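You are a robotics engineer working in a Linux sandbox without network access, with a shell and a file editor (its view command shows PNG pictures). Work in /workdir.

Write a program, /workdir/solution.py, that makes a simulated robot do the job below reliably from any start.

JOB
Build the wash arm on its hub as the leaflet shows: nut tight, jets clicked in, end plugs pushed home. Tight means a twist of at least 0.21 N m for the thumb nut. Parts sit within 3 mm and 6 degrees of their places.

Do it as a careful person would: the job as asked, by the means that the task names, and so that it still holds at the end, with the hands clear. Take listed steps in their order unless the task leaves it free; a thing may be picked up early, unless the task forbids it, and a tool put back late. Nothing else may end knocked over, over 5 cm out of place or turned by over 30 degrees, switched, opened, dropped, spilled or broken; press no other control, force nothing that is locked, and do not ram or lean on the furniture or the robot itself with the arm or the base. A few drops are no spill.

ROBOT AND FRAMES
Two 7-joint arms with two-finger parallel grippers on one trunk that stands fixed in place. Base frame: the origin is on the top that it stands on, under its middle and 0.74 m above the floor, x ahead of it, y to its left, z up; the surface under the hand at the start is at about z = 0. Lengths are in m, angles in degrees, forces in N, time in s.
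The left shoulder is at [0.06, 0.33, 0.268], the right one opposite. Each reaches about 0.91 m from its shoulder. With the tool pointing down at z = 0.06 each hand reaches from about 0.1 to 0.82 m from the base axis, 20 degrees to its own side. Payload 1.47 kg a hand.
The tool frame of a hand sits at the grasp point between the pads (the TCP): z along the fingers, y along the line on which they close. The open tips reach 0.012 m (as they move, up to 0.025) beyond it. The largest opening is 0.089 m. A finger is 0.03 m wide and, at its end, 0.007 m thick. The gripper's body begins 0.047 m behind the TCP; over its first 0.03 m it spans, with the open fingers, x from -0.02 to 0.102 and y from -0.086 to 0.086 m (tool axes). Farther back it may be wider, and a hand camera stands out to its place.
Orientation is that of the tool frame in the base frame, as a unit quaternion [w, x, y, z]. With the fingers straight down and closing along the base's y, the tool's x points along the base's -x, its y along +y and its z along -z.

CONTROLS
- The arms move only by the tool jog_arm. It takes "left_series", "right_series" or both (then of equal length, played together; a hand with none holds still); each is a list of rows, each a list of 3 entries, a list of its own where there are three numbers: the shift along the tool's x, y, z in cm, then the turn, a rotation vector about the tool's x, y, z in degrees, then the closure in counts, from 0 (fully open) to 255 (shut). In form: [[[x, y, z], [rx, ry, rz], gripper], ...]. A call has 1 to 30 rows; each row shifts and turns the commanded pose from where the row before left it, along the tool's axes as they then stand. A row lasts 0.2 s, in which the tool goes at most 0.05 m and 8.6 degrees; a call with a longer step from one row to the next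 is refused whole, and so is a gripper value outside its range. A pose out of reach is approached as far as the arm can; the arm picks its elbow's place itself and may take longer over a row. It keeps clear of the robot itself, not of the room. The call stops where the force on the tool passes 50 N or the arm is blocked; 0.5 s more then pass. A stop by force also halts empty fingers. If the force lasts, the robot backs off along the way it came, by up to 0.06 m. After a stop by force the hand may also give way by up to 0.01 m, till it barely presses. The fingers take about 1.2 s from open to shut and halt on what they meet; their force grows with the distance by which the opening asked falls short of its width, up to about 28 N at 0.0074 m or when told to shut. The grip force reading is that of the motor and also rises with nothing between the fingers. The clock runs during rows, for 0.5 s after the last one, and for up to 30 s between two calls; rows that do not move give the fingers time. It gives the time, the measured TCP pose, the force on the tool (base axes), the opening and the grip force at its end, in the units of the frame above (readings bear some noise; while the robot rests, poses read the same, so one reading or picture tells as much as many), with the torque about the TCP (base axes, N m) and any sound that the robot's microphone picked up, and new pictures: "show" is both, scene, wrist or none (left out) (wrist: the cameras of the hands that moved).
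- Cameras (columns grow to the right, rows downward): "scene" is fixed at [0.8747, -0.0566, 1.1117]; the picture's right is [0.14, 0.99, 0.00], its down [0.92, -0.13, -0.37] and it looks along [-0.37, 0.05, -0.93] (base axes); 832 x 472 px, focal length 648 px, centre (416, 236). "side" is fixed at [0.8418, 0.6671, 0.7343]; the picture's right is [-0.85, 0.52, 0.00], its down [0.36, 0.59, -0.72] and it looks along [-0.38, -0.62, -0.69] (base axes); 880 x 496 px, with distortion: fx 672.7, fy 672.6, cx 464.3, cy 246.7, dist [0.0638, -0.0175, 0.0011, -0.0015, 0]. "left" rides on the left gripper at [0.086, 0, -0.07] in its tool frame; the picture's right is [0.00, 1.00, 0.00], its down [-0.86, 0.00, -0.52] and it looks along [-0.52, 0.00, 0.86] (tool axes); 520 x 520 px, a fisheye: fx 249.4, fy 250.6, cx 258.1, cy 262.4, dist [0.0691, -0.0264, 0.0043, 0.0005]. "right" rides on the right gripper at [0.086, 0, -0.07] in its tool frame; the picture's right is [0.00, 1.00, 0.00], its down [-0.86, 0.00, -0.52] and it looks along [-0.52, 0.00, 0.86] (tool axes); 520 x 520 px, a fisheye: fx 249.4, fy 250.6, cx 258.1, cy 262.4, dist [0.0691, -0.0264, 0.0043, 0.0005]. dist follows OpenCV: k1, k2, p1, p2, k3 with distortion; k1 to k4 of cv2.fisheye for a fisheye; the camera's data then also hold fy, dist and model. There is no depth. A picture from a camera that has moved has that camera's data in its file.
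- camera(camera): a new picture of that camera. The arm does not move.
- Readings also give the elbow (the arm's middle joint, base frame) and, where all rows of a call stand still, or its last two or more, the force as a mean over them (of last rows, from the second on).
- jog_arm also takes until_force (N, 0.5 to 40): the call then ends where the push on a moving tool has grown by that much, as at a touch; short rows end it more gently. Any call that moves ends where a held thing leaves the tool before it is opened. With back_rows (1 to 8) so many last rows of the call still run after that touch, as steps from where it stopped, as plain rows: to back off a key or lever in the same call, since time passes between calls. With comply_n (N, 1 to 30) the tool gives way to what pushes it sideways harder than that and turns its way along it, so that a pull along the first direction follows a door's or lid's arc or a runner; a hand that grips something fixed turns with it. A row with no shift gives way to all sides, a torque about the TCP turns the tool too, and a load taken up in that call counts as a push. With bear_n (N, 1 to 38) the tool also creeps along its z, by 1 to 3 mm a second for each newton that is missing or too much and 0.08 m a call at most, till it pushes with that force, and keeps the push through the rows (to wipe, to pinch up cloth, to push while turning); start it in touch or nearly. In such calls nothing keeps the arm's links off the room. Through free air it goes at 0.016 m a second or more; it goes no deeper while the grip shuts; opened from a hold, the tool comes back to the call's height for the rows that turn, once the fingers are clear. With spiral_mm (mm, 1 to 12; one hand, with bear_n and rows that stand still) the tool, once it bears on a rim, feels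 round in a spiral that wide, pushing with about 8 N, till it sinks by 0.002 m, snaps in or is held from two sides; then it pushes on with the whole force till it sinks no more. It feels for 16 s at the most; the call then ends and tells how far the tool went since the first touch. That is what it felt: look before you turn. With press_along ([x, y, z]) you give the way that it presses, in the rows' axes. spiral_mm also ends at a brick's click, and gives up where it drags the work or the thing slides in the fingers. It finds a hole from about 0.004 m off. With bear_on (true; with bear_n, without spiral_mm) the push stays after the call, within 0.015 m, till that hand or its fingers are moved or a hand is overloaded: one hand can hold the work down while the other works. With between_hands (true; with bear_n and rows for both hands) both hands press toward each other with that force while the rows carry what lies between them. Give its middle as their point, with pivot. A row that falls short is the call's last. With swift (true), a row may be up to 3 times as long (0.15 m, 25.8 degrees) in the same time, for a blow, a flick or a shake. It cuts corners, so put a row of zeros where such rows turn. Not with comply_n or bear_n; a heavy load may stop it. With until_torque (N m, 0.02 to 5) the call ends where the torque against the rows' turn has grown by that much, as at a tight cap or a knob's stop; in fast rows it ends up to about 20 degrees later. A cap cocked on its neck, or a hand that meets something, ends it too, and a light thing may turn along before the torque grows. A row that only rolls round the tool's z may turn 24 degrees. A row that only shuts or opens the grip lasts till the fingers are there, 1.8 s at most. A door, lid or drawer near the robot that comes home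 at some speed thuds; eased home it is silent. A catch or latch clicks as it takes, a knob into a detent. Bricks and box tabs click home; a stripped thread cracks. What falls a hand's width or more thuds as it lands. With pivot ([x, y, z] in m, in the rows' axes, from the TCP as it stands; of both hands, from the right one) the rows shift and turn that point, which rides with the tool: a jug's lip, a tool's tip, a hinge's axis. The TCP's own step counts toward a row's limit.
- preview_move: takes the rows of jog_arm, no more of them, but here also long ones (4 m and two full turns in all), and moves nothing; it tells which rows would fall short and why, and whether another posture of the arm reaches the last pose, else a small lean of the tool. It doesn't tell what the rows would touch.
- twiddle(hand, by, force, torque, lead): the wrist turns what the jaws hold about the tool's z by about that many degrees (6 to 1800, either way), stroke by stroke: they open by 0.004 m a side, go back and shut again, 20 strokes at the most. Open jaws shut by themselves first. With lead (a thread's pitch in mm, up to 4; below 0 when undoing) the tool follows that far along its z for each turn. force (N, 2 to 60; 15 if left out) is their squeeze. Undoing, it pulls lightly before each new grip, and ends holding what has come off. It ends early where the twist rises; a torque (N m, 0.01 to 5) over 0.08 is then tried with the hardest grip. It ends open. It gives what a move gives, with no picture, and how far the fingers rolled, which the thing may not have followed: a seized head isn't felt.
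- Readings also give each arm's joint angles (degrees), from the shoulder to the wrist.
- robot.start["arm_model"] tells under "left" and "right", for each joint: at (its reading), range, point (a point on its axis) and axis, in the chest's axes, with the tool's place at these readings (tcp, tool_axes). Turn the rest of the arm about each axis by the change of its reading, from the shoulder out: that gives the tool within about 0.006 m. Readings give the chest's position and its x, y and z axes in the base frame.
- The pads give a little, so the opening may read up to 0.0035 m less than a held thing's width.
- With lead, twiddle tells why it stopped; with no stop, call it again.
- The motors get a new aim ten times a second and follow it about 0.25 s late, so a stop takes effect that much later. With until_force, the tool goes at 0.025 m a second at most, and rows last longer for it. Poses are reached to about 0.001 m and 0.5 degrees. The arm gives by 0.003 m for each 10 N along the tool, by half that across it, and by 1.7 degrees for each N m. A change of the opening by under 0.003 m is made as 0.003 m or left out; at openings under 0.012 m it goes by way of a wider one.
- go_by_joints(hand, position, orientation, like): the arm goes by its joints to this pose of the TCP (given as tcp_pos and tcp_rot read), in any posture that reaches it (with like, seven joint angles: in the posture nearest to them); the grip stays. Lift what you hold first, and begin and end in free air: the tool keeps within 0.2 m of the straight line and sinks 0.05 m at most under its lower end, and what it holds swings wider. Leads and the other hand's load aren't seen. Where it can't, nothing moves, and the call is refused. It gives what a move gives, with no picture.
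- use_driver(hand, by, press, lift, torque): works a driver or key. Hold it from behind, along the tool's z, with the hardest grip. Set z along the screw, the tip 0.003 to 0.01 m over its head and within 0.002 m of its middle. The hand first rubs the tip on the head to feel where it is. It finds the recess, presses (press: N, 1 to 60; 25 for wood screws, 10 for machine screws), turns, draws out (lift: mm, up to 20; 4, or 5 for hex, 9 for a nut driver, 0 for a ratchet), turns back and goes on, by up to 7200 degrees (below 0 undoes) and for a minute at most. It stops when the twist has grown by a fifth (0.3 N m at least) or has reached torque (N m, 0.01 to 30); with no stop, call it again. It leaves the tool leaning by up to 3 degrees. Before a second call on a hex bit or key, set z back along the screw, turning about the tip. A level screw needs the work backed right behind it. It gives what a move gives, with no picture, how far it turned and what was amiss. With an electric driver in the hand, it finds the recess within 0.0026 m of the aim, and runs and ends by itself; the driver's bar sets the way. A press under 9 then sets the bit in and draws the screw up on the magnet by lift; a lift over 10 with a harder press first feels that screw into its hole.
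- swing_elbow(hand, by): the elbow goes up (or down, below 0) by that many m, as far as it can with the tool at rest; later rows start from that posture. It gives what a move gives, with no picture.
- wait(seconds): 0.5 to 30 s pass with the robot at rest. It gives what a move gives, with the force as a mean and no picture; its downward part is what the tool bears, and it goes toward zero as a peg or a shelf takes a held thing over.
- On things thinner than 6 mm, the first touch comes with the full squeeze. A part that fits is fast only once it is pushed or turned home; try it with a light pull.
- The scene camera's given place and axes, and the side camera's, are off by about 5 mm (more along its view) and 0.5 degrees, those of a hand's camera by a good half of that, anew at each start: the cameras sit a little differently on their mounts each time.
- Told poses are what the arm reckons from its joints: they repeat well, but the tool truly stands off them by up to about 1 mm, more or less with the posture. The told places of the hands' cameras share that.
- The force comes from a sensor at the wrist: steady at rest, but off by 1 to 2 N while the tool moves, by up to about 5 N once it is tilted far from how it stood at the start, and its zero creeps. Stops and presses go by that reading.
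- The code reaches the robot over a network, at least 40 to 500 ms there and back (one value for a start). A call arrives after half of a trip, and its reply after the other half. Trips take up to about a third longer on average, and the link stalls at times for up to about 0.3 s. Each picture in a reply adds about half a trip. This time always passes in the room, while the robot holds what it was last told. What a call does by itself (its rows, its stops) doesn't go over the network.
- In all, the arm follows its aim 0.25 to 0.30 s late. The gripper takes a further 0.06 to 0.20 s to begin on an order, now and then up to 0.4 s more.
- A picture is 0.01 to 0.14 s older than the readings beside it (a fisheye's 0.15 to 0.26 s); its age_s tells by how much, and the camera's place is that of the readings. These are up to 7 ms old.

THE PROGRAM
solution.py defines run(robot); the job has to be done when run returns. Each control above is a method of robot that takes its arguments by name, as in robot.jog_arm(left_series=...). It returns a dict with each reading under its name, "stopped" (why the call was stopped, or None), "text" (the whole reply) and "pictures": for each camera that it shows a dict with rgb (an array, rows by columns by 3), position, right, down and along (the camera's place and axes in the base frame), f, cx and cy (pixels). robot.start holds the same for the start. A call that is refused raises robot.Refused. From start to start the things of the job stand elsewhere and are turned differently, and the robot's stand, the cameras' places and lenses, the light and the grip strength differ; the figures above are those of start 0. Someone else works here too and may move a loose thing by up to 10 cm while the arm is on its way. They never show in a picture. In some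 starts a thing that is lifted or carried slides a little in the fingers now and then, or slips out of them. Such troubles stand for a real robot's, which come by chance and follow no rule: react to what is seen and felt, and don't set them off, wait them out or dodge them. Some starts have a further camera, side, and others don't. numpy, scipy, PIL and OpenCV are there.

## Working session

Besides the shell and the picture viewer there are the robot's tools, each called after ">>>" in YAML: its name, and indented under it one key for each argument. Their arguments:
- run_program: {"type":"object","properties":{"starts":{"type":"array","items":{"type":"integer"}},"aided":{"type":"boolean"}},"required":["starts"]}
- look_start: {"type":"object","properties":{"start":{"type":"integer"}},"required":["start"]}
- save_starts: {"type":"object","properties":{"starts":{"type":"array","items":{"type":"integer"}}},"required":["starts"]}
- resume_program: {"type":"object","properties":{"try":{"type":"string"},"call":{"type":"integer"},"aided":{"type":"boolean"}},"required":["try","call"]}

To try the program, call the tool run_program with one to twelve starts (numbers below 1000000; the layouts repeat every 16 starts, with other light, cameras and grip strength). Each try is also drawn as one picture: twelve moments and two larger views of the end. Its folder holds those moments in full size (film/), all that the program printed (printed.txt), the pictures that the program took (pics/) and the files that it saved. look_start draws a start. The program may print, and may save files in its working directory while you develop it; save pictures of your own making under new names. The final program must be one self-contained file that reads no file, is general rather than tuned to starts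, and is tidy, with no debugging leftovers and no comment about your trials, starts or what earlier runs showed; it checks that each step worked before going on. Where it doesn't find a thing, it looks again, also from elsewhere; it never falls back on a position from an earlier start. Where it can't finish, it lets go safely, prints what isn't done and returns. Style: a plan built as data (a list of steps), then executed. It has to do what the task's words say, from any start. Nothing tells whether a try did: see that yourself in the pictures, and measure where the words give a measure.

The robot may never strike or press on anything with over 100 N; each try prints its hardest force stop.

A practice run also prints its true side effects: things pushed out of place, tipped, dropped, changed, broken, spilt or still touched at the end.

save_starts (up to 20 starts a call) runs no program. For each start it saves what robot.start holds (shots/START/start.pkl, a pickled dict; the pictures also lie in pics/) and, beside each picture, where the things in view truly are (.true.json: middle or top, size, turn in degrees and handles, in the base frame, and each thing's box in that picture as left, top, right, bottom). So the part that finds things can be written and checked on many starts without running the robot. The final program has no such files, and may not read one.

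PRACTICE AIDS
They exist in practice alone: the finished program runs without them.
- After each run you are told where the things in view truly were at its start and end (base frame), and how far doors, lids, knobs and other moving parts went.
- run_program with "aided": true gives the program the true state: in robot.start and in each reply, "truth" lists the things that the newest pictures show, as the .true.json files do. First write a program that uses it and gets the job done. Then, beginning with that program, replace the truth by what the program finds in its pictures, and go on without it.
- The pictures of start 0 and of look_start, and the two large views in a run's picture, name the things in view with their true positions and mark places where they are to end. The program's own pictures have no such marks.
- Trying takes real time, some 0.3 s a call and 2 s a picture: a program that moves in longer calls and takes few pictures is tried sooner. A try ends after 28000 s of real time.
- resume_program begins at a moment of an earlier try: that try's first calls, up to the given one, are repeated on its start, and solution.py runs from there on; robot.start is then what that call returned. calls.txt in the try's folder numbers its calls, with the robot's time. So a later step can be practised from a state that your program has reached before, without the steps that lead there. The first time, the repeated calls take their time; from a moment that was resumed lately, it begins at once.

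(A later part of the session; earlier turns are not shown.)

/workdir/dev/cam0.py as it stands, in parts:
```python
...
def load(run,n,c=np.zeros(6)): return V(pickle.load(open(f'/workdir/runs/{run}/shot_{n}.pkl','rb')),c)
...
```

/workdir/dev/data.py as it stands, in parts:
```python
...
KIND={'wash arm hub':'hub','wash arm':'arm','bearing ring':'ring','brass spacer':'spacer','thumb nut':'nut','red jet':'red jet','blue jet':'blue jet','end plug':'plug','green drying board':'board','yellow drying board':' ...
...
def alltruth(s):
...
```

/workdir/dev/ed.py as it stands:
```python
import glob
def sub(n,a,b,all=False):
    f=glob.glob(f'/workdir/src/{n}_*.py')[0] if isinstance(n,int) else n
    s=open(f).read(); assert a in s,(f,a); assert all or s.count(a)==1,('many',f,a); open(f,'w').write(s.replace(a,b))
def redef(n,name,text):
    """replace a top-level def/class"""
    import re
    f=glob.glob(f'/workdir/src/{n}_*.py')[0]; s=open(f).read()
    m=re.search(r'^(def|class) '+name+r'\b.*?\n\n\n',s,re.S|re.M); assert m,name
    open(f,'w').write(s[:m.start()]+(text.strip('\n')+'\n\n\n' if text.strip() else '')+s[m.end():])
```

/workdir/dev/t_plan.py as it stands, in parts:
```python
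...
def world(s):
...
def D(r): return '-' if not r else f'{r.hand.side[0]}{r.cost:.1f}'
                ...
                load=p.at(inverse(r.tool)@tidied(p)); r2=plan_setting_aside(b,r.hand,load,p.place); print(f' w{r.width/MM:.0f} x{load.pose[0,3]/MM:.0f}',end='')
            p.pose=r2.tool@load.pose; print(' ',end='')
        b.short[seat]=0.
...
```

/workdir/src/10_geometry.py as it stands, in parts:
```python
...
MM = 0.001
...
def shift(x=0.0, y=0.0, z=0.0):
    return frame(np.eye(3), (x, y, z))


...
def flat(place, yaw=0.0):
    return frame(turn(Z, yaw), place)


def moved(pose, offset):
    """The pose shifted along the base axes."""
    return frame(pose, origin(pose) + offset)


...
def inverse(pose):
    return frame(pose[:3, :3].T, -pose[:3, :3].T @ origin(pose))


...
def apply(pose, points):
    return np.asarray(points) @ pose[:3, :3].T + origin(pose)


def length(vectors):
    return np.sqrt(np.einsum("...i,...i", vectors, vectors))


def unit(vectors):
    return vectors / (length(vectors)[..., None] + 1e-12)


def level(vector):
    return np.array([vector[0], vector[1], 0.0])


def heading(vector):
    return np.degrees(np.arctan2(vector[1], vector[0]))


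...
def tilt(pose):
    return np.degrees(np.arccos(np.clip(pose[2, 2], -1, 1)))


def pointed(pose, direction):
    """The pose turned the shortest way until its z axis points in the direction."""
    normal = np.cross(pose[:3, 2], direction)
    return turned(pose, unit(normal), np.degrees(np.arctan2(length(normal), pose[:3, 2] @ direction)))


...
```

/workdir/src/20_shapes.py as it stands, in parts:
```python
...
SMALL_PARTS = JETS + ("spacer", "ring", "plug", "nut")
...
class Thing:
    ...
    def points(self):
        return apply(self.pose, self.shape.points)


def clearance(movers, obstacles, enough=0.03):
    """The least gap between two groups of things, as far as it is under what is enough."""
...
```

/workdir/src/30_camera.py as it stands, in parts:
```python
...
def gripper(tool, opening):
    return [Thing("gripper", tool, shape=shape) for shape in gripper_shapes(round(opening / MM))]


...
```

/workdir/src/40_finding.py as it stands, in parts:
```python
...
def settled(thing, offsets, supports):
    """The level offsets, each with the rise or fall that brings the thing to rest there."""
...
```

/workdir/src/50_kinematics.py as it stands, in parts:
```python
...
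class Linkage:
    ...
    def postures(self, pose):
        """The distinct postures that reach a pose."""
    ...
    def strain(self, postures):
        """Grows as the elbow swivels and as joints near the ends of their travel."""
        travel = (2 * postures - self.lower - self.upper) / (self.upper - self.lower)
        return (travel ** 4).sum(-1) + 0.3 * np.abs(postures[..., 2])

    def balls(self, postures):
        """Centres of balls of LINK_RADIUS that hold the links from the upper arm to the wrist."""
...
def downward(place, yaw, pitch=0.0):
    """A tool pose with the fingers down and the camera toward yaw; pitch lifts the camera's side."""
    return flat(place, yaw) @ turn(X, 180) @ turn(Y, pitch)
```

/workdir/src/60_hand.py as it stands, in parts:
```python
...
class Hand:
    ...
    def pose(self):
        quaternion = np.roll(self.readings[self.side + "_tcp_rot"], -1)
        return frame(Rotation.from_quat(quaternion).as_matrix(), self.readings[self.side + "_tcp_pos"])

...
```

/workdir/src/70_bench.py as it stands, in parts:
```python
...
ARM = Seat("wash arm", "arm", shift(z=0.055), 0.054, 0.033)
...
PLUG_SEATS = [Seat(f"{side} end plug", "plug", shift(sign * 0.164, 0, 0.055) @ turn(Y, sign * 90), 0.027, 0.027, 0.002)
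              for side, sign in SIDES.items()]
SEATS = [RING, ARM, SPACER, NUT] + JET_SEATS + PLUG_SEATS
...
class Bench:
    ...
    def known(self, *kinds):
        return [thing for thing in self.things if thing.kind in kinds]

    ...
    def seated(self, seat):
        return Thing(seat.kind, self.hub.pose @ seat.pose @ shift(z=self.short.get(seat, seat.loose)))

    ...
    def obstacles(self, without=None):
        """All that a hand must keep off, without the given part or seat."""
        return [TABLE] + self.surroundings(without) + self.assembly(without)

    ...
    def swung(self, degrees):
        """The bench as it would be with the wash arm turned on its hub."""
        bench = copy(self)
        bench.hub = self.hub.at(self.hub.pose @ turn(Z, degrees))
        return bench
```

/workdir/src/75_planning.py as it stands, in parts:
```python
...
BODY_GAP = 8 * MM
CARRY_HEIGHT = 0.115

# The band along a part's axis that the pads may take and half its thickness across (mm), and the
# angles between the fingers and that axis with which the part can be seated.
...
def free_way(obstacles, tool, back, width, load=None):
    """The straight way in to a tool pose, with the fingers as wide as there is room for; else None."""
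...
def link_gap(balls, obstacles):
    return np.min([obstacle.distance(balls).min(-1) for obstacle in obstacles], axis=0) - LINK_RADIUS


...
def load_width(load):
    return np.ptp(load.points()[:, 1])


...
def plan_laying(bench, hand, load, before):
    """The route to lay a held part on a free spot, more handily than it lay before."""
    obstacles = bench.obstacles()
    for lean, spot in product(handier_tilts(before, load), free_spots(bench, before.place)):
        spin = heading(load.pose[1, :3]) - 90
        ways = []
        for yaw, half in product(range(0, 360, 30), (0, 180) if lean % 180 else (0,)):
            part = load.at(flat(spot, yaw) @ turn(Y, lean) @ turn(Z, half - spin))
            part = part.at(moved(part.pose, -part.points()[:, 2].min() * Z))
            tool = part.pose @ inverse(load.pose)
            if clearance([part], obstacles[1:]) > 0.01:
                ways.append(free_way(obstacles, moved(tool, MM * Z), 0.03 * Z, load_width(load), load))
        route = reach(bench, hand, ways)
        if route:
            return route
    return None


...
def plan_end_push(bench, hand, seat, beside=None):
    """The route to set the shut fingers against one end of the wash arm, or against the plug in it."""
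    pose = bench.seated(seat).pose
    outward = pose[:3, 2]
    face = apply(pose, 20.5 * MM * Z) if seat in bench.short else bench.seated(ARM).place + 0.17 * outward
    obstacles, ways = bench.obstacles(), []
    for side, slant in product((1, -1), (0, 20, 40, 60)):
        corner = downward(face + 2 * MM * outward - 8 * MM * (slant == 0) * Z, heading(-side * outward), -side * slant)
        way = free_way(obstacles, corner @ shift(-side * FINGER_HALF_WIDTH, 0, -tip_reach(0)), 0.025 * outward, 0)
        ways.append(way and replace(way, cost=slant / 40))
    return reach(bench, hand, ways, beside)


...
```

View /workdir/runs/017_start13/film.png

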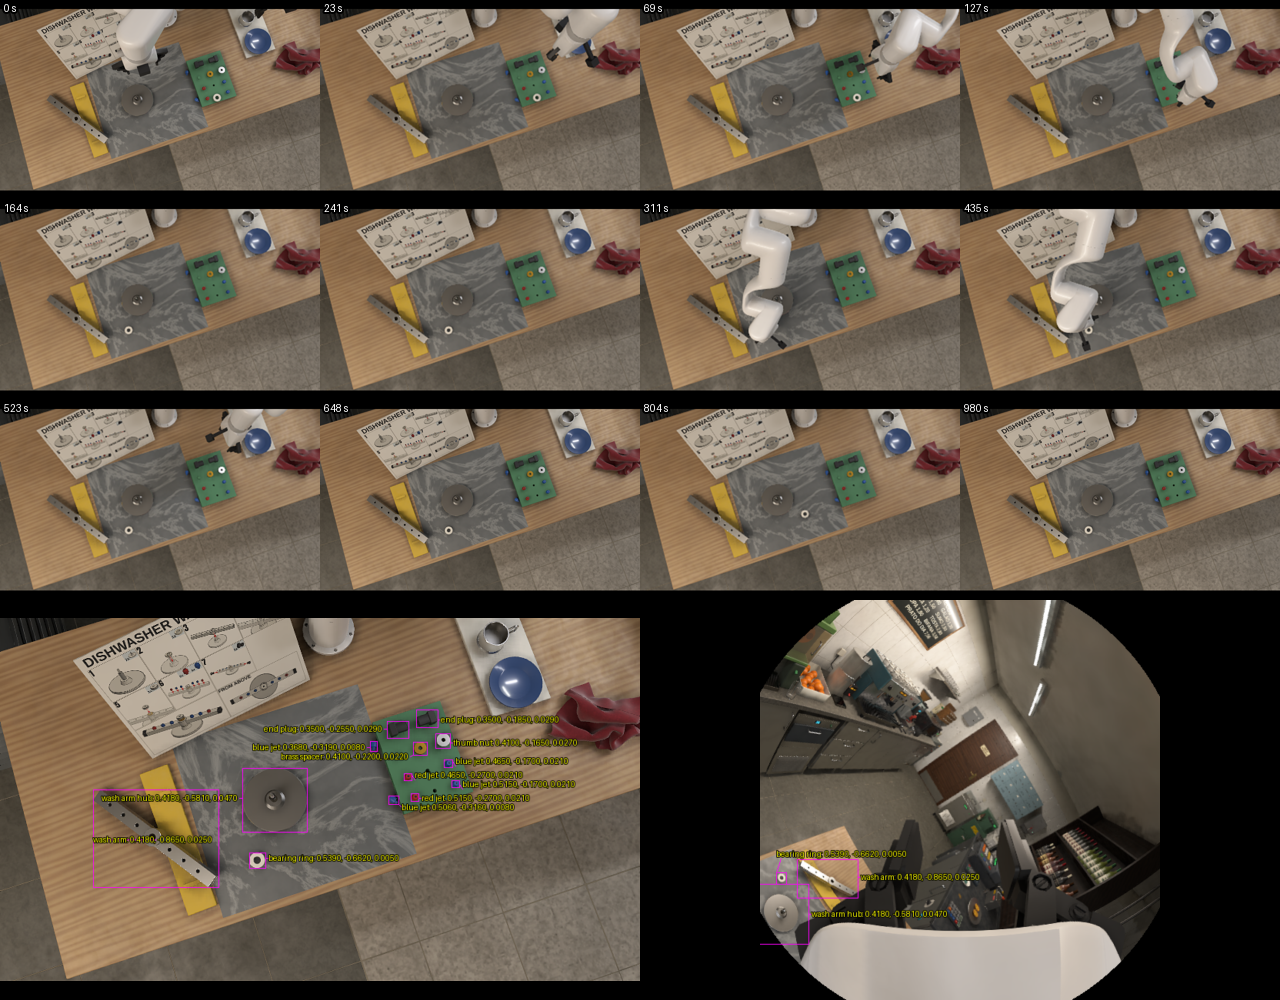

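```bash
cd /workdir; export OMP_NUM_THREADS=1 OPENBLAS_NUM_THREADS=1; cat > tmp/q2.py <<'E'
exec(open('/workdir/dev/t_plan.py').read().split("if __name__")[0])
print([(t['name'],t['centre'],t['size']) for t in alltruth(13) if t['name'] not in KIND])
for s in (13,10):
    b=world(s); b.things=[t for t in b.things if t.kind not in SMALL_PARTS+('arm',)]; b.short={x:0 for x in SEATS}
    w=b.swung(110); h=b.hands[0]; pose=w.seated(PLUG_SEATS[0]).pose; out=pose[:3,2]; face=apply(pose,.0205*Z)
    print(np.degrees(h.linkage.lower),np.degrees(h.linkage.upper))
    for lo in (40,25):
      h.linkage.lower[3]=np.radians(lo)
      for sl in (40,50,60,70,80):
        tool=downward(face,heading(-out),-sl)@shift(-.015,0,-.0244); Q=h.linkage.postures(tool)
        print(s,lo,sl,round(length(apply(tool,-.247*Z)-h.linkage.shoulder),3),bool(free_way(w.obstacles(),moved(tool,.002*out),.025*out,0)),len(Q),*( [link_gap(h.linkage.balls(Q),w.obstacles()).max().round(3),np.degrees(Q[h.linkage.strain(Q).argmin()]).round()] if len(Q) else []))
E
python3 tmp/q2.py
```

```text
Traceback (most recent call last):
  File "/workdir/tmp/q2.py", line 2, in <module>
    print([(t['name'],t['centre'],t['size']) for t in alltruth(13) if t['name'] not in KIND])
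                                  ~^^^^^^^^
KeyError: 'size'
```

```bash
cd /workdir; export OMP_NUM_THREADS=1 OPENBLAS_NUM_THREADS=1; sed -i "s/t\['size'\]/t.get('size')/; s/t\['centre'\]/t.get('centre')/" tmp/q2.py; python3 tmp/q2.py
```

```text
[('blue saucer', [0.33, 0.05, 0.018], [0.13, 0.13, 0.016]), ('glass holder', [0.21, 0.047, 0.035], [0.092, 0.068, 0.05]), ('red napkin', [0.482, 0.227, 0.028], None)]
[-167. -108. -167.   40. -167.  -87. -167.] [167. 110. 167. 173. 167. 170. 167.]
13 40 40 0.957 False 0
13 40 50 0.993 False 0
13 40 60 1.024 False 0
13 40 70 1.049 False 0
13 40 80 1.07 False 0
13 25 40 0.957 False 0
13 25 50 0.993 False 0
13 25 60 1.024 False 0
13 25 70 1.049 False 0
13 25 80 1.07 False 0
[-167. -108. -167.   40. -167.  -87. -167.] [167. 110. 167. 173. 167. 170. 167.]
10 40 40 0.907 False 0
10 40 50 0.943 False 0
10 40 60 0.973 False 0
10 40 70 0.999 False 0
10 40 80 1.019 False 0
10 25 40 0.907 False 0
10 25 50 0.943 False 0
10 25 60 0.973 False 0
10 25 70 0.999 False 0
10 25 80 1.019 False 0
```

```bash
cd /workdir; export OMP_NUM_THREADS=1 OPENBLAS_NUM_THREADS=1; cat > tmp/e.py <<'E'
exec(open('dev/ed.py').read())
sub(75,'''    for side, slant in product((1, -1), (0, 20, 40, 60)):
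        corner = downward(face + 2 * MM * outward - 8 * MM * (slant == 0) * Z, heading(-side * outward), -side * slant)
''','''    for side, slant in product((1, -1), (0, 20, 35, 50, 60, 70)):
        corner = downward(face + 2 * MM * outward - 8 * MM * (slant == 0) * Z, heading(-side * outward), side * slant)
''')
sub(75,'''            tool = part.pose @ inverse(load.pose)
            if clearance([part], obstacles[1:]) > 0.01:
                ways.append(free_way(obstacles, moved(tool, MM * Z), 0.03 * Z, load_width(load), load))
''','''            tool = part.pose @ inverse(load.pose)
            drop = max(MM, 2 * MM - gripper(tool, load_width(load))[0].points()[:, 2].min())
            if drop < LONGEST_DROP and clearance([part], obstacles[1:]) > 0.01:
                ways.append(free_way(obstacles, moved(tool, drop * Z), 0.03 * Z, load_width(load), load))
''')
sub(75,"CARRY_HEIGHT = 0.115\n","CARRY_HEIGHT = 0.115\nLONGEST_DROP = 0.012\n")
sub('dev/t_plan.py',"p.pose=r2.tool@load.pose;","p.pose=r2.tool@load.pose; p.pose=flat(p.place) if p.kind in('ring','spacer') else pointed(p.pose,unit(level(p.pose[:3,2]))) if p.kind=='plug' and tilt(p.pose)<150 else p.pose; p.pose=moved(p.pose,settled(p,np.zeros((1,3)),[])[0]);")
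E
python3 tmp/e.py; cat > tmp/q2.py <<'E'
exec(open('/workdir/dev/t_plan.py').read().split("if __name__")[0])
for s in eval(sys.argv[1]):
    b=world(s)
    b.things=[t for t in b.things if t.kind not in SMALL_PARTS+('arm',)]; b.short={x:0 for x in SEATS}
    o=[]
    for d in range(40,180,10):
        w=b.swung(d); c=clearance([w.seated(x) for x in [ARM]+PLUG_SEATS],w.known('leaflet'))
        o.append(f'{d}:{D(plan_end_push(w,b.hands[0],PLUG_SEATS[0]))}{D(plan_end_push(w,b.hands[1],PLUG_SEATS[1]))}'+('!' if c<.005 else ''))
    print(s,' '.join(o),flush=True)
E
python3 tmp/q2.py '[3,10,11]' > tmp/o1 & python3 tmp/q2.py '[13,15,0]' > tmp/o2; wait; cat tmp/o1 tmp/o2; timeout 500 python3 dev/t_plan.py '[3,5,11]' > tmp/o1 2>&1 & timeout 500 python3 dev/t_plan.py '[13,10,15]' > tmp/o2 2>&1; wait; cat tmp/o1; echo; cat tmp/o2
```

```text
3 40:-r0.6 50:-r0.5 60:-r0.5 70:l2.3r0.4 80:l1.4r0.4 90:l1.1r0.4 100:l1.0r0.4 110:l1.0r0.4 120:l0.9r0.4 130:l1.0r0.4 140:l1.2r0.4 150:-r0.4 160:-r0.4 170:-r0.4
10 40:-r0.6 50:-r0.5 60:-r0.4 70:-r0.4 80:l1.8r0.4 90:l1.2r0.4 100:l1.1r0.4 110:l1.0r0.4 120:l0.9r0.5 130:l0.9r0.5 140:l1.0r0.6 150:l1.9r0.6 160:-r0.6 170:-r0.6
11 40:-r0.5 50:-r0.5 60:-r0.4 70:-r0.4 80:l2.1r0.4 90:l1.6r0.4 100:l1.3r0.4 110:l1.1r0.4 120:l1.1r0.5 130:l1.5r0.5 140:-r0.5 150:-r0.5 160:-r0.5 170:-r0.5
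13 40:-r0.5 50:-r0.5 60:-r0.4 70:-r0.4 80:l2.2r0.4 90:l1.6r0.4 100:l1.4r0.4 110:l1.2r0.4 120:l1.3r0.5 130:l2.3r0.5 140:-r0.5 150:-r0.5 160:-r0.5 170:-r0.5
15 40:-- 50:-r0.6 60:-r0.5 70:l1.6r0.4 80:l1.1r0.4 90:l1.0r0.4 100:l0.8r0.4 110:l0.7r0.4 120:l0.7r0.4 130:l0.9r0.4 140:l1.6r0.4 150:-r0.4 160:-r0.4! 170:-r0.4!
0 40:l0.4-! 50:l0.5- 60:l0.5r1.3 70:l0.5r1.0 80:l0.5r0.8 90:l0.5r0.7 100:l0.5r0.5 110:l0.6r0.5 120:l0.7r0.4 130:l0.8r0.4 140:-r0.4 150:-r0.4 160:-r0.4! 170:-r0.4!
3  | rin t0 r1.1/2 r0.2/1 | arm t0 r1.0/1 r0.4/1 yaw60 | spa REGRIP(t58) t0 r1.0/1 r0.3/1 | nut t41 r1.5/1 r0.6/2 | blu t0 r0.6/1 r0.4/1 | blu t0 r0.7/1 r0.3/1 | blu t0 r0.7/1 r0.4/1 | blu REGRIP(t90)rough w24 x-6 t90 r5.8/1 r5.2/2 | red REGRIP(t180)rough w16 x-6 REGRIP(t180) t90 r4.4/4 r2.1/2 | red REGRIP(t90) t90 r3.2/2 r2.0/2 | plu SW-110 t90 r2.5/2 r0.4/1 | plu SW130 t90 r0.9/1 r0.6/2 <26s> | push l1.4 93s
5  | rin t0 l0.9/1 l0.1/1 | arm t0 r0.8/1 r0.2/1 yaw40 | spa t0 r0.5/1 r0.4/1 | nut t0 l0.9/1 l0.4/1 | blu t0 l0.6/1 l0.4/1 | blu t0 l0.5/1 l0.4/1 | blu REGRIP(t90) t90 r2.2/1 r1.6/1 | blu REGRIP(t90) SW-20 t90 l2.9/1 l2.2/1 | red t90 l2.2/2 l1.5/1 | red REGRIP(t90)rough w24 x-6 t90 r2.5/1 r2.3/3 | plu SW40 t90 l1.0/1 l0.3/1 | plu REGRIP(t90) t90 r3.3/1 r1.3/2 <42s> | push l1.5 109s
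11  | rin t0 r1.1/2 r0.2/1 | arm t0 r0.8/1 r0.4/1 yaw60 | spa t0 r0.8/1 r0.3/1 | nut t0 r0.8/1 r0.4/1 | blu t90 r4.9/1 r3.5/2 | blu t90 r5.3/2 r5.2/2 | blu t0 r1.5/2 r0.3/1 | blu t0 r0.7/1 r0.4/1 | red t90 r2.6/1 r2.0/2 | red t0 r0.8/2 r0.3/1 | plu SW-120 t90 r5.1/3 r0.8/3 <28s> | plu REGRIP(t118) SW150 t90 r5.8/2 r1.2/2 | push l2.2 80s

13  | rin t0 r0.9/1 r0.3/1 | arm t0 r0.5/1 r0.3/1 yaw0 | spa t0 r0.5/1 r0.4/1 | nut t0 r0.7/1 r0.4/1 | blu t0 r0.7/1 r0.3/1 | blu t0 r0.6/1 r0.4/1 | blu REGRIP(t90)rough w24 x-6 t90 r1.6/1 r1.4/2 | blu REGRIP(t90)rough w24 x-6 t90 r4.3/2 r2.7/2 | red t0 r0.8/2 r0.2/1 | red t0 r0.7/1 r0.5/1 | plu SW-70 t90 r1.0/2 r0.4/2 | plu SW160 t90 r1.2/1 r0.3/1 <30s> | push l1.6 77s
10  | rin t0 r1.0/2 r0.3/1 | arm t0 r0.6/1 r0.3/1 yaw0 | spa t59 r1.8/2 r0.4/2 | nut t0 r0.7/1 r0.3/1 | blu t0 r0.4/1 r0.2/1 | blu REGRIP(t90) t90 r3.9/2 r1.9/2 | blu REGRIP(t90)rough w22 x-10 t90 r3.0/1 r1.4/1 | blu REGRIP(t90) t90 r4.1/2 r2.0/2 | red t0 r0.8/2 r0.1/1 | red t0 r0.8/1 r0.4/1 | plu SW-40 t90 r1.1/1 r0.5/1 | plu SW130 t90 r0.9/1 r0.5/1 <29s> | push l1.2 68s
15  | rin t31 r1.4/1 r0.4/1 | arm t0 r0.6/1 r0.3/1 yaw40 | spa t0 r0.4/1 r0.3/1 | nut t37 r2.6/2 r0.6/2 | blu t0 r0.4/1 r0.3/1 | blu t0 r0.7/1 r0.4/1 | blu REGRIP(t90) t90 r4.8/3 r2.5/3 | blu REGRIP(t90)rough w22 x0 REGRIP(t90) t90 r4.0/2 r2.0/2 | red t0 r0.8/2 r0.3/1 | red REGRIP(t90)rough w24 x0 t90 r2.9/1 r2.7/2 | plu SW60 t90 l4.8/2 l2.2/1 | plu t90 r2.2/1 r0.8/2 | push l0.8 49s
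```

>>> run_program:
  starts: [0,1,3,4,7,9,13,12]
  aided: true

```text
start 0: the program ran to its end; ended at 1991 s after 643 calls; force stops 0; side effects: none; picture: runs/018_start0/film.png
truly, at the start (base frame, m): wash arm hub middle [0.425, -0.094, 0.047], turned 121.0 degrees; bearing ring middle [0.461, 0.228, 0.023], turned -36.0 degrees; wash arm middle [0.529, -0.385, 0.025], turned 52.0 degrees; end plug middle [0.4, 0.195, 0.029], turned -90.0 degrees; end plug middle [0.4, 0.265, 0.029], turned 90.0 degrees; brass spacer middle [0.586, 0.138, 0.014], turned -51.0 degrees; blue jet middle [0.565, 0.23, 0.021], turned 90.0 degrees; blue jet middle [0.434, 0.133, 0.008], turned -117.0 degrees; red jet middle [0.565, 0.18, 0.021], turned 90.0 degrees; blue jet middle [0.568, 0.329, 0.008], turned 121.0 degrees; blue jet middle [0.611, 0.298, 0.008], turned -80.0 degrees; red jet middle [0.515, 0.18, 0.021], turned 90.0 degrees; thumb nut middle [0.46, 0.285, 0.027], turned 90.0 degrees; wash arm leaflet middle [0.181, -0.032, 0.133], turned 96.0 degrees; green drying board middle [0.48, 0.23, 0.013], turned 90.0 degrees; glass holder middle [0.26, 0.497, 0.035], turned 90.0 degrees
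truly, at the end (base frame, m): wash arm hub middle [0.419, -0.015, 0.047], turned 78.0 degrees; bearing ring middle [0.419, -0.015, 0.035], turned -79.0 degrees; wash arm middle [0.419, -0.015, 0.055], turned 27.0 degrees; end plug middle [0.512, 0.112, 0.01], turned -90.0 degrees; end plug middle [0.367, 0.075, 0.01], turned -2.0 degrees; brass spacer middle [0.419, -0.014, 0.076], turned 44.0 degrees; blue jet middle [0.499, 0.026, 0.069], turned 122.0 degrees; blue jet middle [0.377, -0.036, 0.069], turned -67.0 degrees; red jet middle [0.303, -0.073, 0.069], turned -66.0 degrees; blue jet middle [0.462, 0.007, 0.069], turned 69.0 degrees; blue jet middle [0.34, -0.055, 0.069], turned 108.0 degrees; red jet middle [0.535, 0.044, 0.069], turned 121.0 degrees; thumb nut middle [0.419, -0.015, 0.088], turned 75.0 degrees
Could not fit the first end plug: the push met no firm stop.
Could not fit the first end plug: the hub is not where it was.
Could not fit the first end plug: it found no way there; nothing moved.
Could not fit the first end plug: it found no way there; nothing moved.
Could not fit the first end plug: the plug is not where it was.
Could not fit the first end plug: the plug is not where it was.
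Could not fit the first end plug: the plug is not where it was.
Could not fit the first end plug: the plug is not where it was.
Not done: fit the first end plug; fit the second end plug; push both end plugs home; look the wash arm over
calls 643 clock 1991 cpu 656 real 3164

start 1: the program ran to its end; ended at 2095 s after 802 calls; force stops 0; side effects: none; picture: runs/018_start1/film.png
truly, at the start (base frame, m): wash arm hub middle [0.515, -0.067, 0.047], turned 101.0 degrees; bearing ring middle [0.46, 0.175, 0.023], turned 90.0 degrees; wash arm middle [0.558, -0.404, 0.026], turned -87.0 degrees; end plug middle [0.4, 0.195, 0.029], turned -90.0 degrees; end plug middle [0.4, 0.265, 0.029], turned 90.0 degrees; brass spacer middle [0.488, 0.225, 0.022], turned 6.0 degrees; blue jet middle [0.565, 0.23, 0.021], turned 90.0 degrees; blue jet middle [0.611, 0.201, 0.008], turned 116.0 degrees; red jet middle [0.552, 0.132, 0.008], turned 59.0 degrees; blue jet middle [0.61, 0.296, 0.008], turned -128.0 degrees; blue jet middle [0.565, 0.28, 0.021], turned 90.0 degrees; red jet middle [0.515, 0.18, 0.021], turned 90.0 degrees; thumb nut middle [0.46, 0.285, 0.027], turned 90.0 degrees; wash arm leaflet middle [0.203, -0.02, 0.133], turned 95.0 degrees; green drying board middle [0.48, 0.23, 0.013], turned 90.0 degrees; blue saucer middle [0.38, 0.5, 0.018], turned 90.0 degrees
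truly, at the end (base frame, m): wash arm hub middle [0.515, -0.067, 0.047], turned 101.0 degrees; bearing ring middle [0.515, -0.067, 0.035], turned 93.0 degrees; wash arm middle [0.514, -0.066, 0.055], turned -27.0 degrees; end plug middle [0.573, -0.245, 0.011], turned 2.0 degrees; end plug middle [0.559, -0.197, 0.011], turned 0.0 degrees; brass spacer middle [0.515, -0.066, 0.076], turned 6.0 degrees; blue jet middle [0.471, -0.045, 0.069], turned 66.0 degrees; blue jet middle [0.594, -0.107, 0.069], turned -152.0 degrees; red jet middle [0.398, -0.008, 0.069], turned 17.0 degrees; blue jet middle [0.435, -0.026, 0.069], turned 23.0 degrees; blue jet middle [0.557, -0.088, 0.069], turned 63.0 degrees; red jet middle [0.63, -0.125, 0.069], turned 31.0 degrees; thumb nut middle [0.515, -0.067, 0.088], turned 76.0 degrees
Could not fit the outer jet on the second side: the hub is not where it was.
Could not let go: the red jet slipped out of the fingers.
Could not fit the outer jet on the second side: the hub is not where it was.
Could not fit the outer jet on the second side: no hand can get there.
Could not fit the first end plug: stopped in row 2 (right hand): the arm was blocked (upper arm on something outside); the commanded pose is now the measured one.
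Could not fit the first end plug: stopped in row 2 (right hand): the arm was blocked (upper arm on something outside); the commanded pose is now the measured one.
Could not let go: the plug is not where it was.
Could not fit the first end plug: the plug is not where it was.
Could not fit the first end plug: the plug is not where it was.
Could not fit the first end plug: the plug is not where it was.
Could not fit the first end plug: the plug is not where it was.
Could not fit the first end plug: it found no way there; nothing moved.
Could not fit the first end plug: the first end plug does not go in.
Not done: fit the first end plug; fit the second end plug; push both end plugs home; look the wash arm over
calls 802 clock 2095 cpu 633 real 3231

start 3: the program ran to its end; ended at 463 s after 154 calls; force stops 0; side effects: none; picture: runs/018_start3/film.png
truly, at the start (base frame, m): wash arm hub middle [0.442, -0.502, 0.047], turned 78.0 degrees; bearing ring middle [0.416, -0.3, 0.023], turned -156.0 degrees; wash arm middle [0.485, -0.861, 0.025], turned 80.0 degrees; end plug middle [0.35, -0.255, 0.029], turned -90.0 degrees; end plug middle [0.35, -0.185, 0.029], turned 90.0 degrees; brass spacer middle [0.471, -0.312, 0.015], turned -76.0 degrees; blue jet middle [0.515, -0.22, 0.021], turned 90.0 degrees; blue jet middle [0.465, -0.22, 0.021], turned 90.0 degrees; red jet middle [0.556, -0.295, 0.011], turned -77.0 degrees; blue jet middle [0.559, -0.15, 0.008], turned 66.0 degrees; blue jet middle [0.515, -0.17, 0.021], turned 90.0 degrees; red jet middle [0.527, -0.319, 0.008], turned -76.0 degrees; thumb nut middle [0.37, -0.122, 0.013], turned 73.0 degrees; blue saucer middle [0.33, 0.05, 0.018], turned 90.0 degrees; green drying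 board middle [0.43, -0.22, 0.013], turned 90.0 degrees; glass holder middle [0.21, 0.047, 0.035], turned 90.0 degrees
truly, at the end (base frame, m): wash arm hub middle [0.442, -0.502, 0.047], turned 78.0 degrees; bearing ring middle [0.442, -0.502, 0.035], turned -155.0 degrees; wash arm middle [0.442, -0.502, 0.055], turned 80.0 degrees; end plug middle [0.348, -0.255, 0.029], turned -91.0 degrees; end plug middle [0.348, -0.185, 0.029], turned 89.0 degrees; brass spacer middle [0.467, -0.314, 0.014], turned -50.0 degrees; blue jet middle [0.513, -0.222, 0.021], turned 89.0 degrees; blue jet middle [0.463, -0.221, 0.021], turned 89.0 degrees; red jet middle [0.556, -0.295, 0.011], turned -77.0 degrees; blue jet middle [0.559, -0.15, 0.008], turned 66.0 degrees; blue jet middle [0.513, -0.172, 0.021], turned 89.0 degrees; red jet middle [0.527, -0.319, 0.008], turned -76.0 degrees; thumb nut middle [0.37, -0.122, 0.012], turned 72.0 degrees
Could not fit the bearing ring: the fingers met something on their way to the ring.
Could not fit the bearing ring: the fingers met something on their way to the ring.
Could not fit the brass spacer: no hand can get there.
Could not fit the brass spacer: no hand can get there.
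Could not fit the brass spacer: no hand can get there.
Could not fit the brass spacer: no hand can get there.
Could not fit the brass spacer: no hand can get there.
Could not fit the brass spacer: no hand can get there.
Could not fit the brass spacer: no hand can get there.
Could not fit the brass spacer: no hand can get there.
Not done: fit the brass spacer; fit the thumb nut; tighten the thumb nut; fit the inner jet on the first side; fit the inner jet on the second side; fit the middle jet on the first side; fit the middle jet on the second side; fit the outer jet on the first side; fit the outer jet on the second side; click in the inner jet on the first side; click in the inner jet on the second side; click in the middle jet on the first side; click in the middle jet on the second side; click in the outer jet on the first side; click in the outer jet on the second side; fit the first end plug; fit the second end plug; push both end plugs home; look the wash arm over
calls 154 clock 463 cpu 230 real 809

start 4: the program ran to its end; ended at 2085 s after 751 calls; force stops 0; side effects: none; picture: runs/018_start4/film.png
truly, at the start (base frame, m): wash arm hub middle [0.535, 0.021, 0.047], turned 169.0 degrees; bearing ring middle [0.46, 0.275, 0.023], turned 90.0 degrees; wash arm middle [0.498, -0.268, 0.026], turned 149.0 degrees; end plug middle [0.4, 0.295, 0.029], turned -90.0 degrees; end plug middle [0.4, 0.365, 0.029], turned 90.0 degrees; brass spacer middle [0.46, 0.33, 0.022], turned 90.0 degrees; blue jet middle [0.565, 0.33, 0.021], turned 90.0 degrees; blue jet middle [0.515, 0.33, 0.021], turned 90.0 degrees; red jet middle [0.565, 0.28, 0.021], turned 90.0 degrees; blue jet middle [0.515, 0.38, 0.021], turned 90.0 degrees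; blue jet middle [0.526, 0.424, 0.008], turned -179.0 degrees; red jet middle [0.535, 0.227, 0.008], turned 50.0 degrees; thumb nut middle [0.46, 0.385, 0.027], turned 90.0 degrees; green drying board middle [0.48, 0.33, 0.013], turned 90.0 degrees; wash arm leaflet middle [0.183, -0.044, 0.133], turned 90.0 degrees; glass holder middle [0.26, 0.597, 0.035], turned 90.0 degrees
truly, at the end (base frame, m): wash arm hub middle [0.466, -0.008, 0.047], turned 167.0 degrees; wash arm middle [0.466, -0.008, 0.055], turned -144.0 degrees; end plug middle [0.52, 0.161, 0.02], turned 8.0 degrees; end plug middle [0.55, 0.161, 0.01], turned 0.0 degrees; brass spacer middle [0.466, -0.008, 0.076], turned -29.0 degrees; blue jet middle [0.427, -0.036, 0.069], turned 118.0 degrees; blue jet middle [0.538, 0.044, 0.069], turned 111.0 degrees; red jet middle [0.572, 0.067, 0.069], turned 127.0 degrees; blue jet middle [0.505, 0.02, 0.069], turned 128.0 degrees; blue jet middle [0.394, -0.06, 0.069], turned 118.0 degrees; red jet middle [0.36, -0.084, 0.069], turned -30.0 degrees; thumb nut middle [0.466, -0.008, 0.088], turned 79.0 degrees; glass holder middle [0.26, 0.597, 0.035], turned 90.0 degrees; white serving board middle [0.285, 0.6, 0.005], turned 90.0 degrees; blue saucer middle [0.38, 0.6, 0.018], turned 90.0 degrees; green drying board middle [0.48, 0.33, 0.013], turned 90.0 degrees
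Could not fit the bearing ring: things do not stay where they were seen.
Could not fit the brass spacer: the spacer slipped out of the fingers.
Could not fit the middle jet on the second side: the middle jet on the second side does not sit in its place.
Could not fit the outer jet on the second side: things do not stay where they were seen.
Could not fit the first end plug: the first end plug does not go in.
Could not let go: the plug is not where it was.
Could not fit the first end plug: the hub is not where it was.
Could not let go: the plug is not where it was.
Could not fit the first end plug: no plug is to be seen.
calls 751 clock 2085 cpu 740 real 3313

start 7: the program ran to its end; ended at 868 s after 318 calls; force stops 0; side effects: none; picture: runs/018_start7/film.png
truly, at the start (base frame, m): wash arm hub middle [0.462, 0.073, 0.047], turned -141.0 degrees; bearing ring middle [0.46, 0.275, 0.023], turned 90.0 degrees; wash arm middle [0.406, -0.283, 0.026], turned 116.0 degrees; end plug middle [0.4, 0.295, 0.029], turned -90.0 degrees; end plug middle [0.4, 0.365, 0.029], turned 90.0 degrees; brass spacer middle [0.603, 0.359, 0.014], turned 141.0 degrees; blue jet middle [0.511, 0.229, 0.008], turned 143.0 degrees; blue jet middle [0.515, 0.33, 0.021], turned 90.0 degrees; red jet middle [0.563, 0.236, 0.008], turned -4.0 degrees; blue jet middle [0.368, 0.427, 0.008], turned 73.0 degrees; blue jet middle [0.612, 0.425, 0.008], turned 6.0 degrees; red jet middle [0.515, 0.28, 0.021], turned 90.0 degrees; thumb nut middle [0.481, 0.458, 0.009], turned -131.0 degrees; yellow drying board middle [0.476, -0.269, 0.008], turned 99.0 degrees; green drying board middle [0.48, 0.33, 0.013], turned 90.0 degrees; blue saucer middle [0.38,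 0.6, 0.018], turned 90.0 degrees
truly, at the end (base frame, m): wash arm hub middle [0.462, 0.073, 0.047], turned -141.0 degrees; bearing ring middle [0.461, 0.073, 0.035], turned 89.0 degrees; wash arm middle [0.462, 0.073, 0.055], turned 180.0 degrees; end plug middle [0.4, 0.295, 0.029], turned -90.0 degrees; end plug middle [0.4, 0.365, 0.029], turned 90.0 degrees; brass spacer middle [0.462, 0.072, 0.076], turned 103.0 degrees; blue jet middle [0.511, 0.229, 0.008], turned 143.0 degrees; blue jet middle [0.515, 0.33, 0.021], turned 90.0 degrees; red jet middle [0.563, 0.236, 0.008], turned -4.0 degrees; blue jet middle [0.368, 0.427, 0.008], turned 73.0 degrees; blue jet middle [0.612, 0.425, 0.008], turned 6.0 degrees; red jet middle [0.515, 0.28, 0.021], turned 90.0 degrees; thumb nut middle [0.541, -0.047, 0.009], turned 147.0 degrees
Could not fit the brass spacer: stopped in row 7 (left hand): the arm was blocked (upper arm on something outside); the commanded pose is now the measured one.
Could not fit the thumb nut: things do not stay where they were seen.
Could not fit the thumb nut: no hand can get there.
Could not fit the thumb nut: things do not stay where they were seen.
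Could not fit the thumb nut: no hand can get there.
Could not fit the thumb nut: no hand can get there.
Could not fit the thumb nut: no hand can get there.
Could not fit the thumb nut: no hand can get there.
Could not fit the thumb nut: the thumb nut meets nothing at its place.
Could not let go: the nut is not where it was.
Not done: fit the thumb nut; tighten the thumb nut; fit the inner jet on the first side; fit the inner jet on the second side; fit the middle jet on the first side; fit the middle jet on the second side; fit the outer jet on the first side; fit the outer jet on the second side; click in the inner jet on the first side; click in the inner jet on the second side; click in the middle jet on the first side; click in the middle jet on the second side; click in the outer jet on the first side; click in the outer jet on the second side; fit the first end plug; fit the second end plug; push both end plugs home; look the wash arm over
calls 318 clock 868 cpu 349 real 1332

start 9: the program ran to its end; ended at 1148 s after 331 calls; force stops 0; side effects: none; picture: runs/018_start9/film.png
truly, at the start (base frame, m): wash arm hub middle [0.496, -0.073, 0.047], turned -5.0 degrees; bearing ring middle [0.46, 0.175, 0.023], turned 90.0 degrees; wash arm middle [0.438, -0.368, 0.026], turned -33.0 degrees; end plug middle [0.4, 0.195, 0.029], turned -90.0 degrees; end plug middle [0.4, 0.265, 0.029], turned 90.0 degrees; brass spacer middle [0.46, 0.23, 0.022], turned 90.0 degrees; blue jet middle [0.565, 0.23, 0.021], turned 90.0 degrees; blue jet middle [0.445, 0.328, 0.008], turned 0.0 degrees; red jet middle [0.565, 0.18, 0.021], turned 90.0 degrees; blue jet middle [0.515, 0.28, 0.021], turned 90.0 degrees; blue jet middle [0.36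, 0.32, 0.008], turned 102.0 degrees; red jet middle [0.515, 0.18, 0.021], turned 90.0 degrees; thumb nut middle [0.491, 0.333, 0.015], turned -162.0 degrees; green drying board middle [0.48, 0.23, 0.013], turned 90.0 degrees; blue saucer middle [0.38, 0.5, 0.018], turned 90.0 degrees; wash arm leaflet middle [0.175, -0.002, 0.133], turned 93.0 degrees
truly, at the end (base frame, m): wash arm hub middle [0.496, -0.073, 0.047], turned -5.0 degrees; bearing ring middle [0.496, -0.073, 0.035], turned 90.0 degrees; wash arm middle [0.496, -0.073, 0.055], turned -2.0 degrees; end plug middle [0.4, 0.195, 0.029], turned -90.0 degrees; end plug middle [0.4, 0.265, 0.029], turned 90.0 degrees; brass spacer middle [0.497, -0.073, 0.076], turned 88.0 degrees; blue jet middle [0.544, -0.075, 0.07], turned 91.0 degrees; blue jet middle [0.585, -0.076, 0.07], turned 52.0 degrees; red jet middle [0.565, 0.18, 0.021], turned 90.0 degrees; blue jet middle [0.447, -0.072, 0.07], turned 89.0 degrees; blue jet middle [0.36, 0.32, 0.008], turned 102.0 degrees; red jet middle [0.515, 0.18, 0.021], turned 90.0 degrees; thumb nut middle [0.496, -0.073, 0.088], turned -19.0 degrees
Could not find the hub and the parts: it found no way there; nothing moved.
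Could not fit the inner jet on the first side: no hand can get there.
Could not fit the middle jet on the second side: no hand can get there.
Could not fit the middle jet on the second side: no hand can get there.
Could not fit the middle jet on the second side: no hand can get there.
Could not fit the middle jet on the second side: no hand can get there.
Could not fit the middle jet on the second side: no hand can get there.
Could not fit the middle jet on the second side: no hand can get there.
Could not fit the middle jet on the second side: the fingers met something on their way to the blue jet.
Could not fit the middle jet on the second side: no hand can get there.
Not done: fit the middle jet on the second side; fit the outer jet on the first side; fit the outer jet on the second side; click in the inner jet on the first side; click in the inner jet on the second side; click in the middle jet on the first side; click in the middle jet on the second side; click in the outer jet on the first side; click in the outer jet on the second side; fit the first end plug; fit the second end plug; push both end plugs home; look the wash arm over
calls 331 clock 1148 cpu 290 real 1689

start 13: the program ran to its end; ended at 697 s after 227 calls; force stops 0; side effects: arm jet1 is still touched; picture: runs/018_start13/film.png
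truly, at the start (base frame, m): wash arm hub middle [0.418, -0.581, 0.047], turned -123.0 degrees; bearing ring middle [0.525, -0.227, 0.023], turned 176.0 degrees; wash arm middle [0.418, -0.865, 0.025], turned 36.0 degrees; end plug middle [0.35, -0.255, 0.029], turned -90.0 degrees; end plug middle [0.35, -0.185, 0.029], turned 90.0 degrees; brass spacer middle [0.41, -0.22, 0.022], turned 90.0 degrees; blue jet middle [0.506, -0.316, 0.008], turned -148.0 degrees; blue jet middle [0.368, -0.319, 0.008], turned 158.0 degrees; red jet middle [0.515, -0.27, 0.021], turned 90.0 degrees; blue jet middle [0.465, -0.17, 0.021], turned 90.0 degrees; blue jet middle [0.515, -0.17, 0.021], turned 90.0 degrees; red jet middle [0.465, -0.27, 0.021], turned 90.0 degrees; thumb nut middle [0.41, -0.165, 0.027], turned 90.0 degrees; blue saucer middle [0.33, 0.05, 0.018], turned 90.0 degrees; glass holder middle [0.21, 0.047, 0.035], turned 90.0 degrees; white serving board middle [0.235, 0.05, 0.005], turned 90.0 degrees
truly, at the end (base frame, m): wash arm hub middle [0.418, -0.581, 0.047], turned -124.0 degrees; bearing ring middle [0.419, -0.581, 0.035], turned 175.0 degrees; wash arm middle [0.418, -0.581, 0.055], turned -2.0 degrees; end plug middle [0.35, -0.255, 0.029], turned -90.0 degrees; end plug middle [0.35, -0.185, 0.029], turned 90.0 degrees; brass spacer middle [0.419, -0.581, 0.076], turned 82.0 degrees; blue jet middle [0.506, -0.316, 0.008], turned -148.0 degrees; blue jet middle [0.368, -0.376, 0.123], turned -112.0 degrees; red jet middle [0.515, -0.27, 0.021], turned 90.0 degrees; blue jet middle [0.466, -0.582, 0.07], turned 90.0 degrees; blue jet middle [0.37, -0.579, 0.07], turned 80.0 degrees; red jet middle [0.465, -0.27, 0.021], turned 90.0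 degrees; thumb nut middle [0.418, -0.581, 0.088], turned -42.0 degrees; green drying board middle [0.43, -0.22, 0.013], turned 90.0 degrees; wash arm leaflet middle [0.105, -0.634, 0.133], turned 99.0 degrees; blue saucer middle [0.33, 0.05, 0.018], turned 90.0 degrees
o: it found no way there; nothing moved.
Could not let go: it found no way there; nothing moved.
Could not fit the middle jet on the first side: it found no way there; nothing moved.
Could not let go: it found no way there; nothing moved.
Could not let go: it found no way there; nothing moved.
Could not let go: it found no way there; nothing moved.
Could not fit the middle jet on the first side: it found no way there; nothing moved.
Could not let go: it found no way there; nothing moved.
Could not let go: it found no way there; nothing moved.
Could not let go: it found no way there; nothing moved.
Could not fit the middle jet on the first side: it found no way there; nothing moved.
Could not let go: it found no way there; nothing moved.
Could not let go: it found no way there; nothing moved.
Could not let go: it found no way there; nothing moved.
Could not fit the middle jet on the first side: it found no way there; nothing moved.
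Could not let go: it found no way there; nothing moved.
Could not let go: it found no way there; nothing moved.
Could not let go: it found no way there; nothing moved.
Could not fit the middle jet on the first side: it found no way there; nothing moved.
Could not let go: it found no way there; nothing moved.
Could not let go: it found no way there; nothing moved.
Could not let go: it found no way there; nothing moved.
Could not fit the middle jet on the first side: it found no way there; nothing moved.
Could not let go: it found no way there; nothing moved.
Could not let go: it found no way there; nothing moved.
Could not let go: it found no way there; nothing moved.
Could not fit the middle jet on the first side: it found no way there; nothing moved.
Could not let go: it found no way there; nothing moved.
Could not let go: it found no way there; nothing moved.
Could not let go: it found no way there; nothing moved.
Could not draw the hands clear: it found no way there; nothing moved.
Not done: fit the middle jet on the first side; fit the middle jet on the second side; fit the outer jet on the first side; fit the outer jet on the second side; click in the inner jet on the first side; click in the inner jet on the second side; click in the middle jet on the first side; click in the middle jet on the second side; click in the outer jet on the first side; click in the outer jet on the second side; fit the first end plug; fit the second end plug; push both end plugs home; look the wash arm over
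calls 227 clock 656 cpu 149 real 1136

start 12: the program ran to its end; ended at 540 s after 192 calls; force stops 0; side effects: none; picture: runs/018_start12/film.png
truly, at the start (base frame, m): wash arm hub middle [0.432, -0.05, 0.047], turned -136.0 degrees; bearing ring middle [0.462, 0.133, 0.014], turned 71.0 degrees; wash arm middle [0.536, -0.403, 0.026], turned -78.0 degrees; end plug middle [0.4, 0.195, 0.029], turned -90.0 degrees; end plug middle [0.4, 0.265, 0.029], turned 90.0 degrees; brass spacer middle [0.402, 0.324, 0.013], turned 12.0 degrees; blue jet middle [0.589, 0.327, 0.008], turned 36.0 degrees; blue jet middle [0.515, 0.23, 0.021], turned 90.0 degrees; red jet middle [0.607, 0.179, 0.008], turned 6.0 degrees; blue jet middle [0.488, 0.333, 0.008], turned -77.0 degrees; blue jet middle [0.565, 0.28, 0.021], turned 90.0 degrees; red jet middle [0.53, 0.132, 0.008], turned 165.0 degrees; thumb nut middle [0.46, 0.285, 0.027], turned 90.0 degrees; blue saucer middle [0.38, 0.5, 0.018], turned 90.0 degrees; glass holder middle [0.26, 0.497, 0.035], turned 90.0 degrees; white serving board middle [0.285, 0.5, 0.005], turned 90.0 degrees
truly, at the end (base frame, m): wash arm hub middle [0.432, -0.05, 0.047], turned -136.0 degrees; bearing ring middle [0.432, -0.05, 0.035], turned -15.0 degrees; wash arm middle [0.432, -0.05, 0.055], turned 40.0 degrees; end plug middle [0.4, 0.195, 0.029], turned -90.0 degrees; end plug middle [0.4, 0.265, 0.029], turned 90.0 degrees; brass spacer middle [0.402, 0.324, 0.013], turned 12.0 degrees; blue jet middle [0.589, 0.327, 0.008], turned 36.0 degrees; blue jet middle [0.515, 0.23, 0.021], turned 90.0 degrees; red jet middle [0.607, 0.179, 0.008], turned 6.0 degrees; blue jet middle [0.488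, 0.333, 0.008], turned -77.0 degrees; blue jet middle [0.565, 0.28, 0.021], turned 90.0 degrees; red jet middle [0.53, 0.132, 0.008], turned 165.0 degrees; thumb nut middle [0.46, 0.285, 0.027], turned 90.0 degrees
Could not fit the brass spacer: no hand can get there.
Could not fit the brass spacer: no hand can get there.
Could not fit the brass spacer: no hand can get there.
Could not fit the brass spacer: no hand can get there.
Could not fit the brass spacer: no hand can get there.
Could not fit the brass spacer: no hand can get there.
Could not fit the brass spacer: no hand can get there.
Could not fit the brass spacer: no hand can get there.
Not done: fit the brass spacer; fit the thumb nut; tighten the thumb nut; fit the inner jet on the first side; fit the inner jet on the second side; fit the middle jet on the first side; fit the middle jet on the second side; fit the outer jet on the first side; fit the outer jet on the second side; click in the inner jet on the first side; click in the inner jet on the second side; click in the middle jet on the first side; click in the middle jet on the second side; click in the outer jet on the first side; click in the outer jet on the second side; fit the first end plug; fit the second end plug; push both end plugs home; look the wash arm over
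calls 192 clock 540 cpu 212 real 842
```

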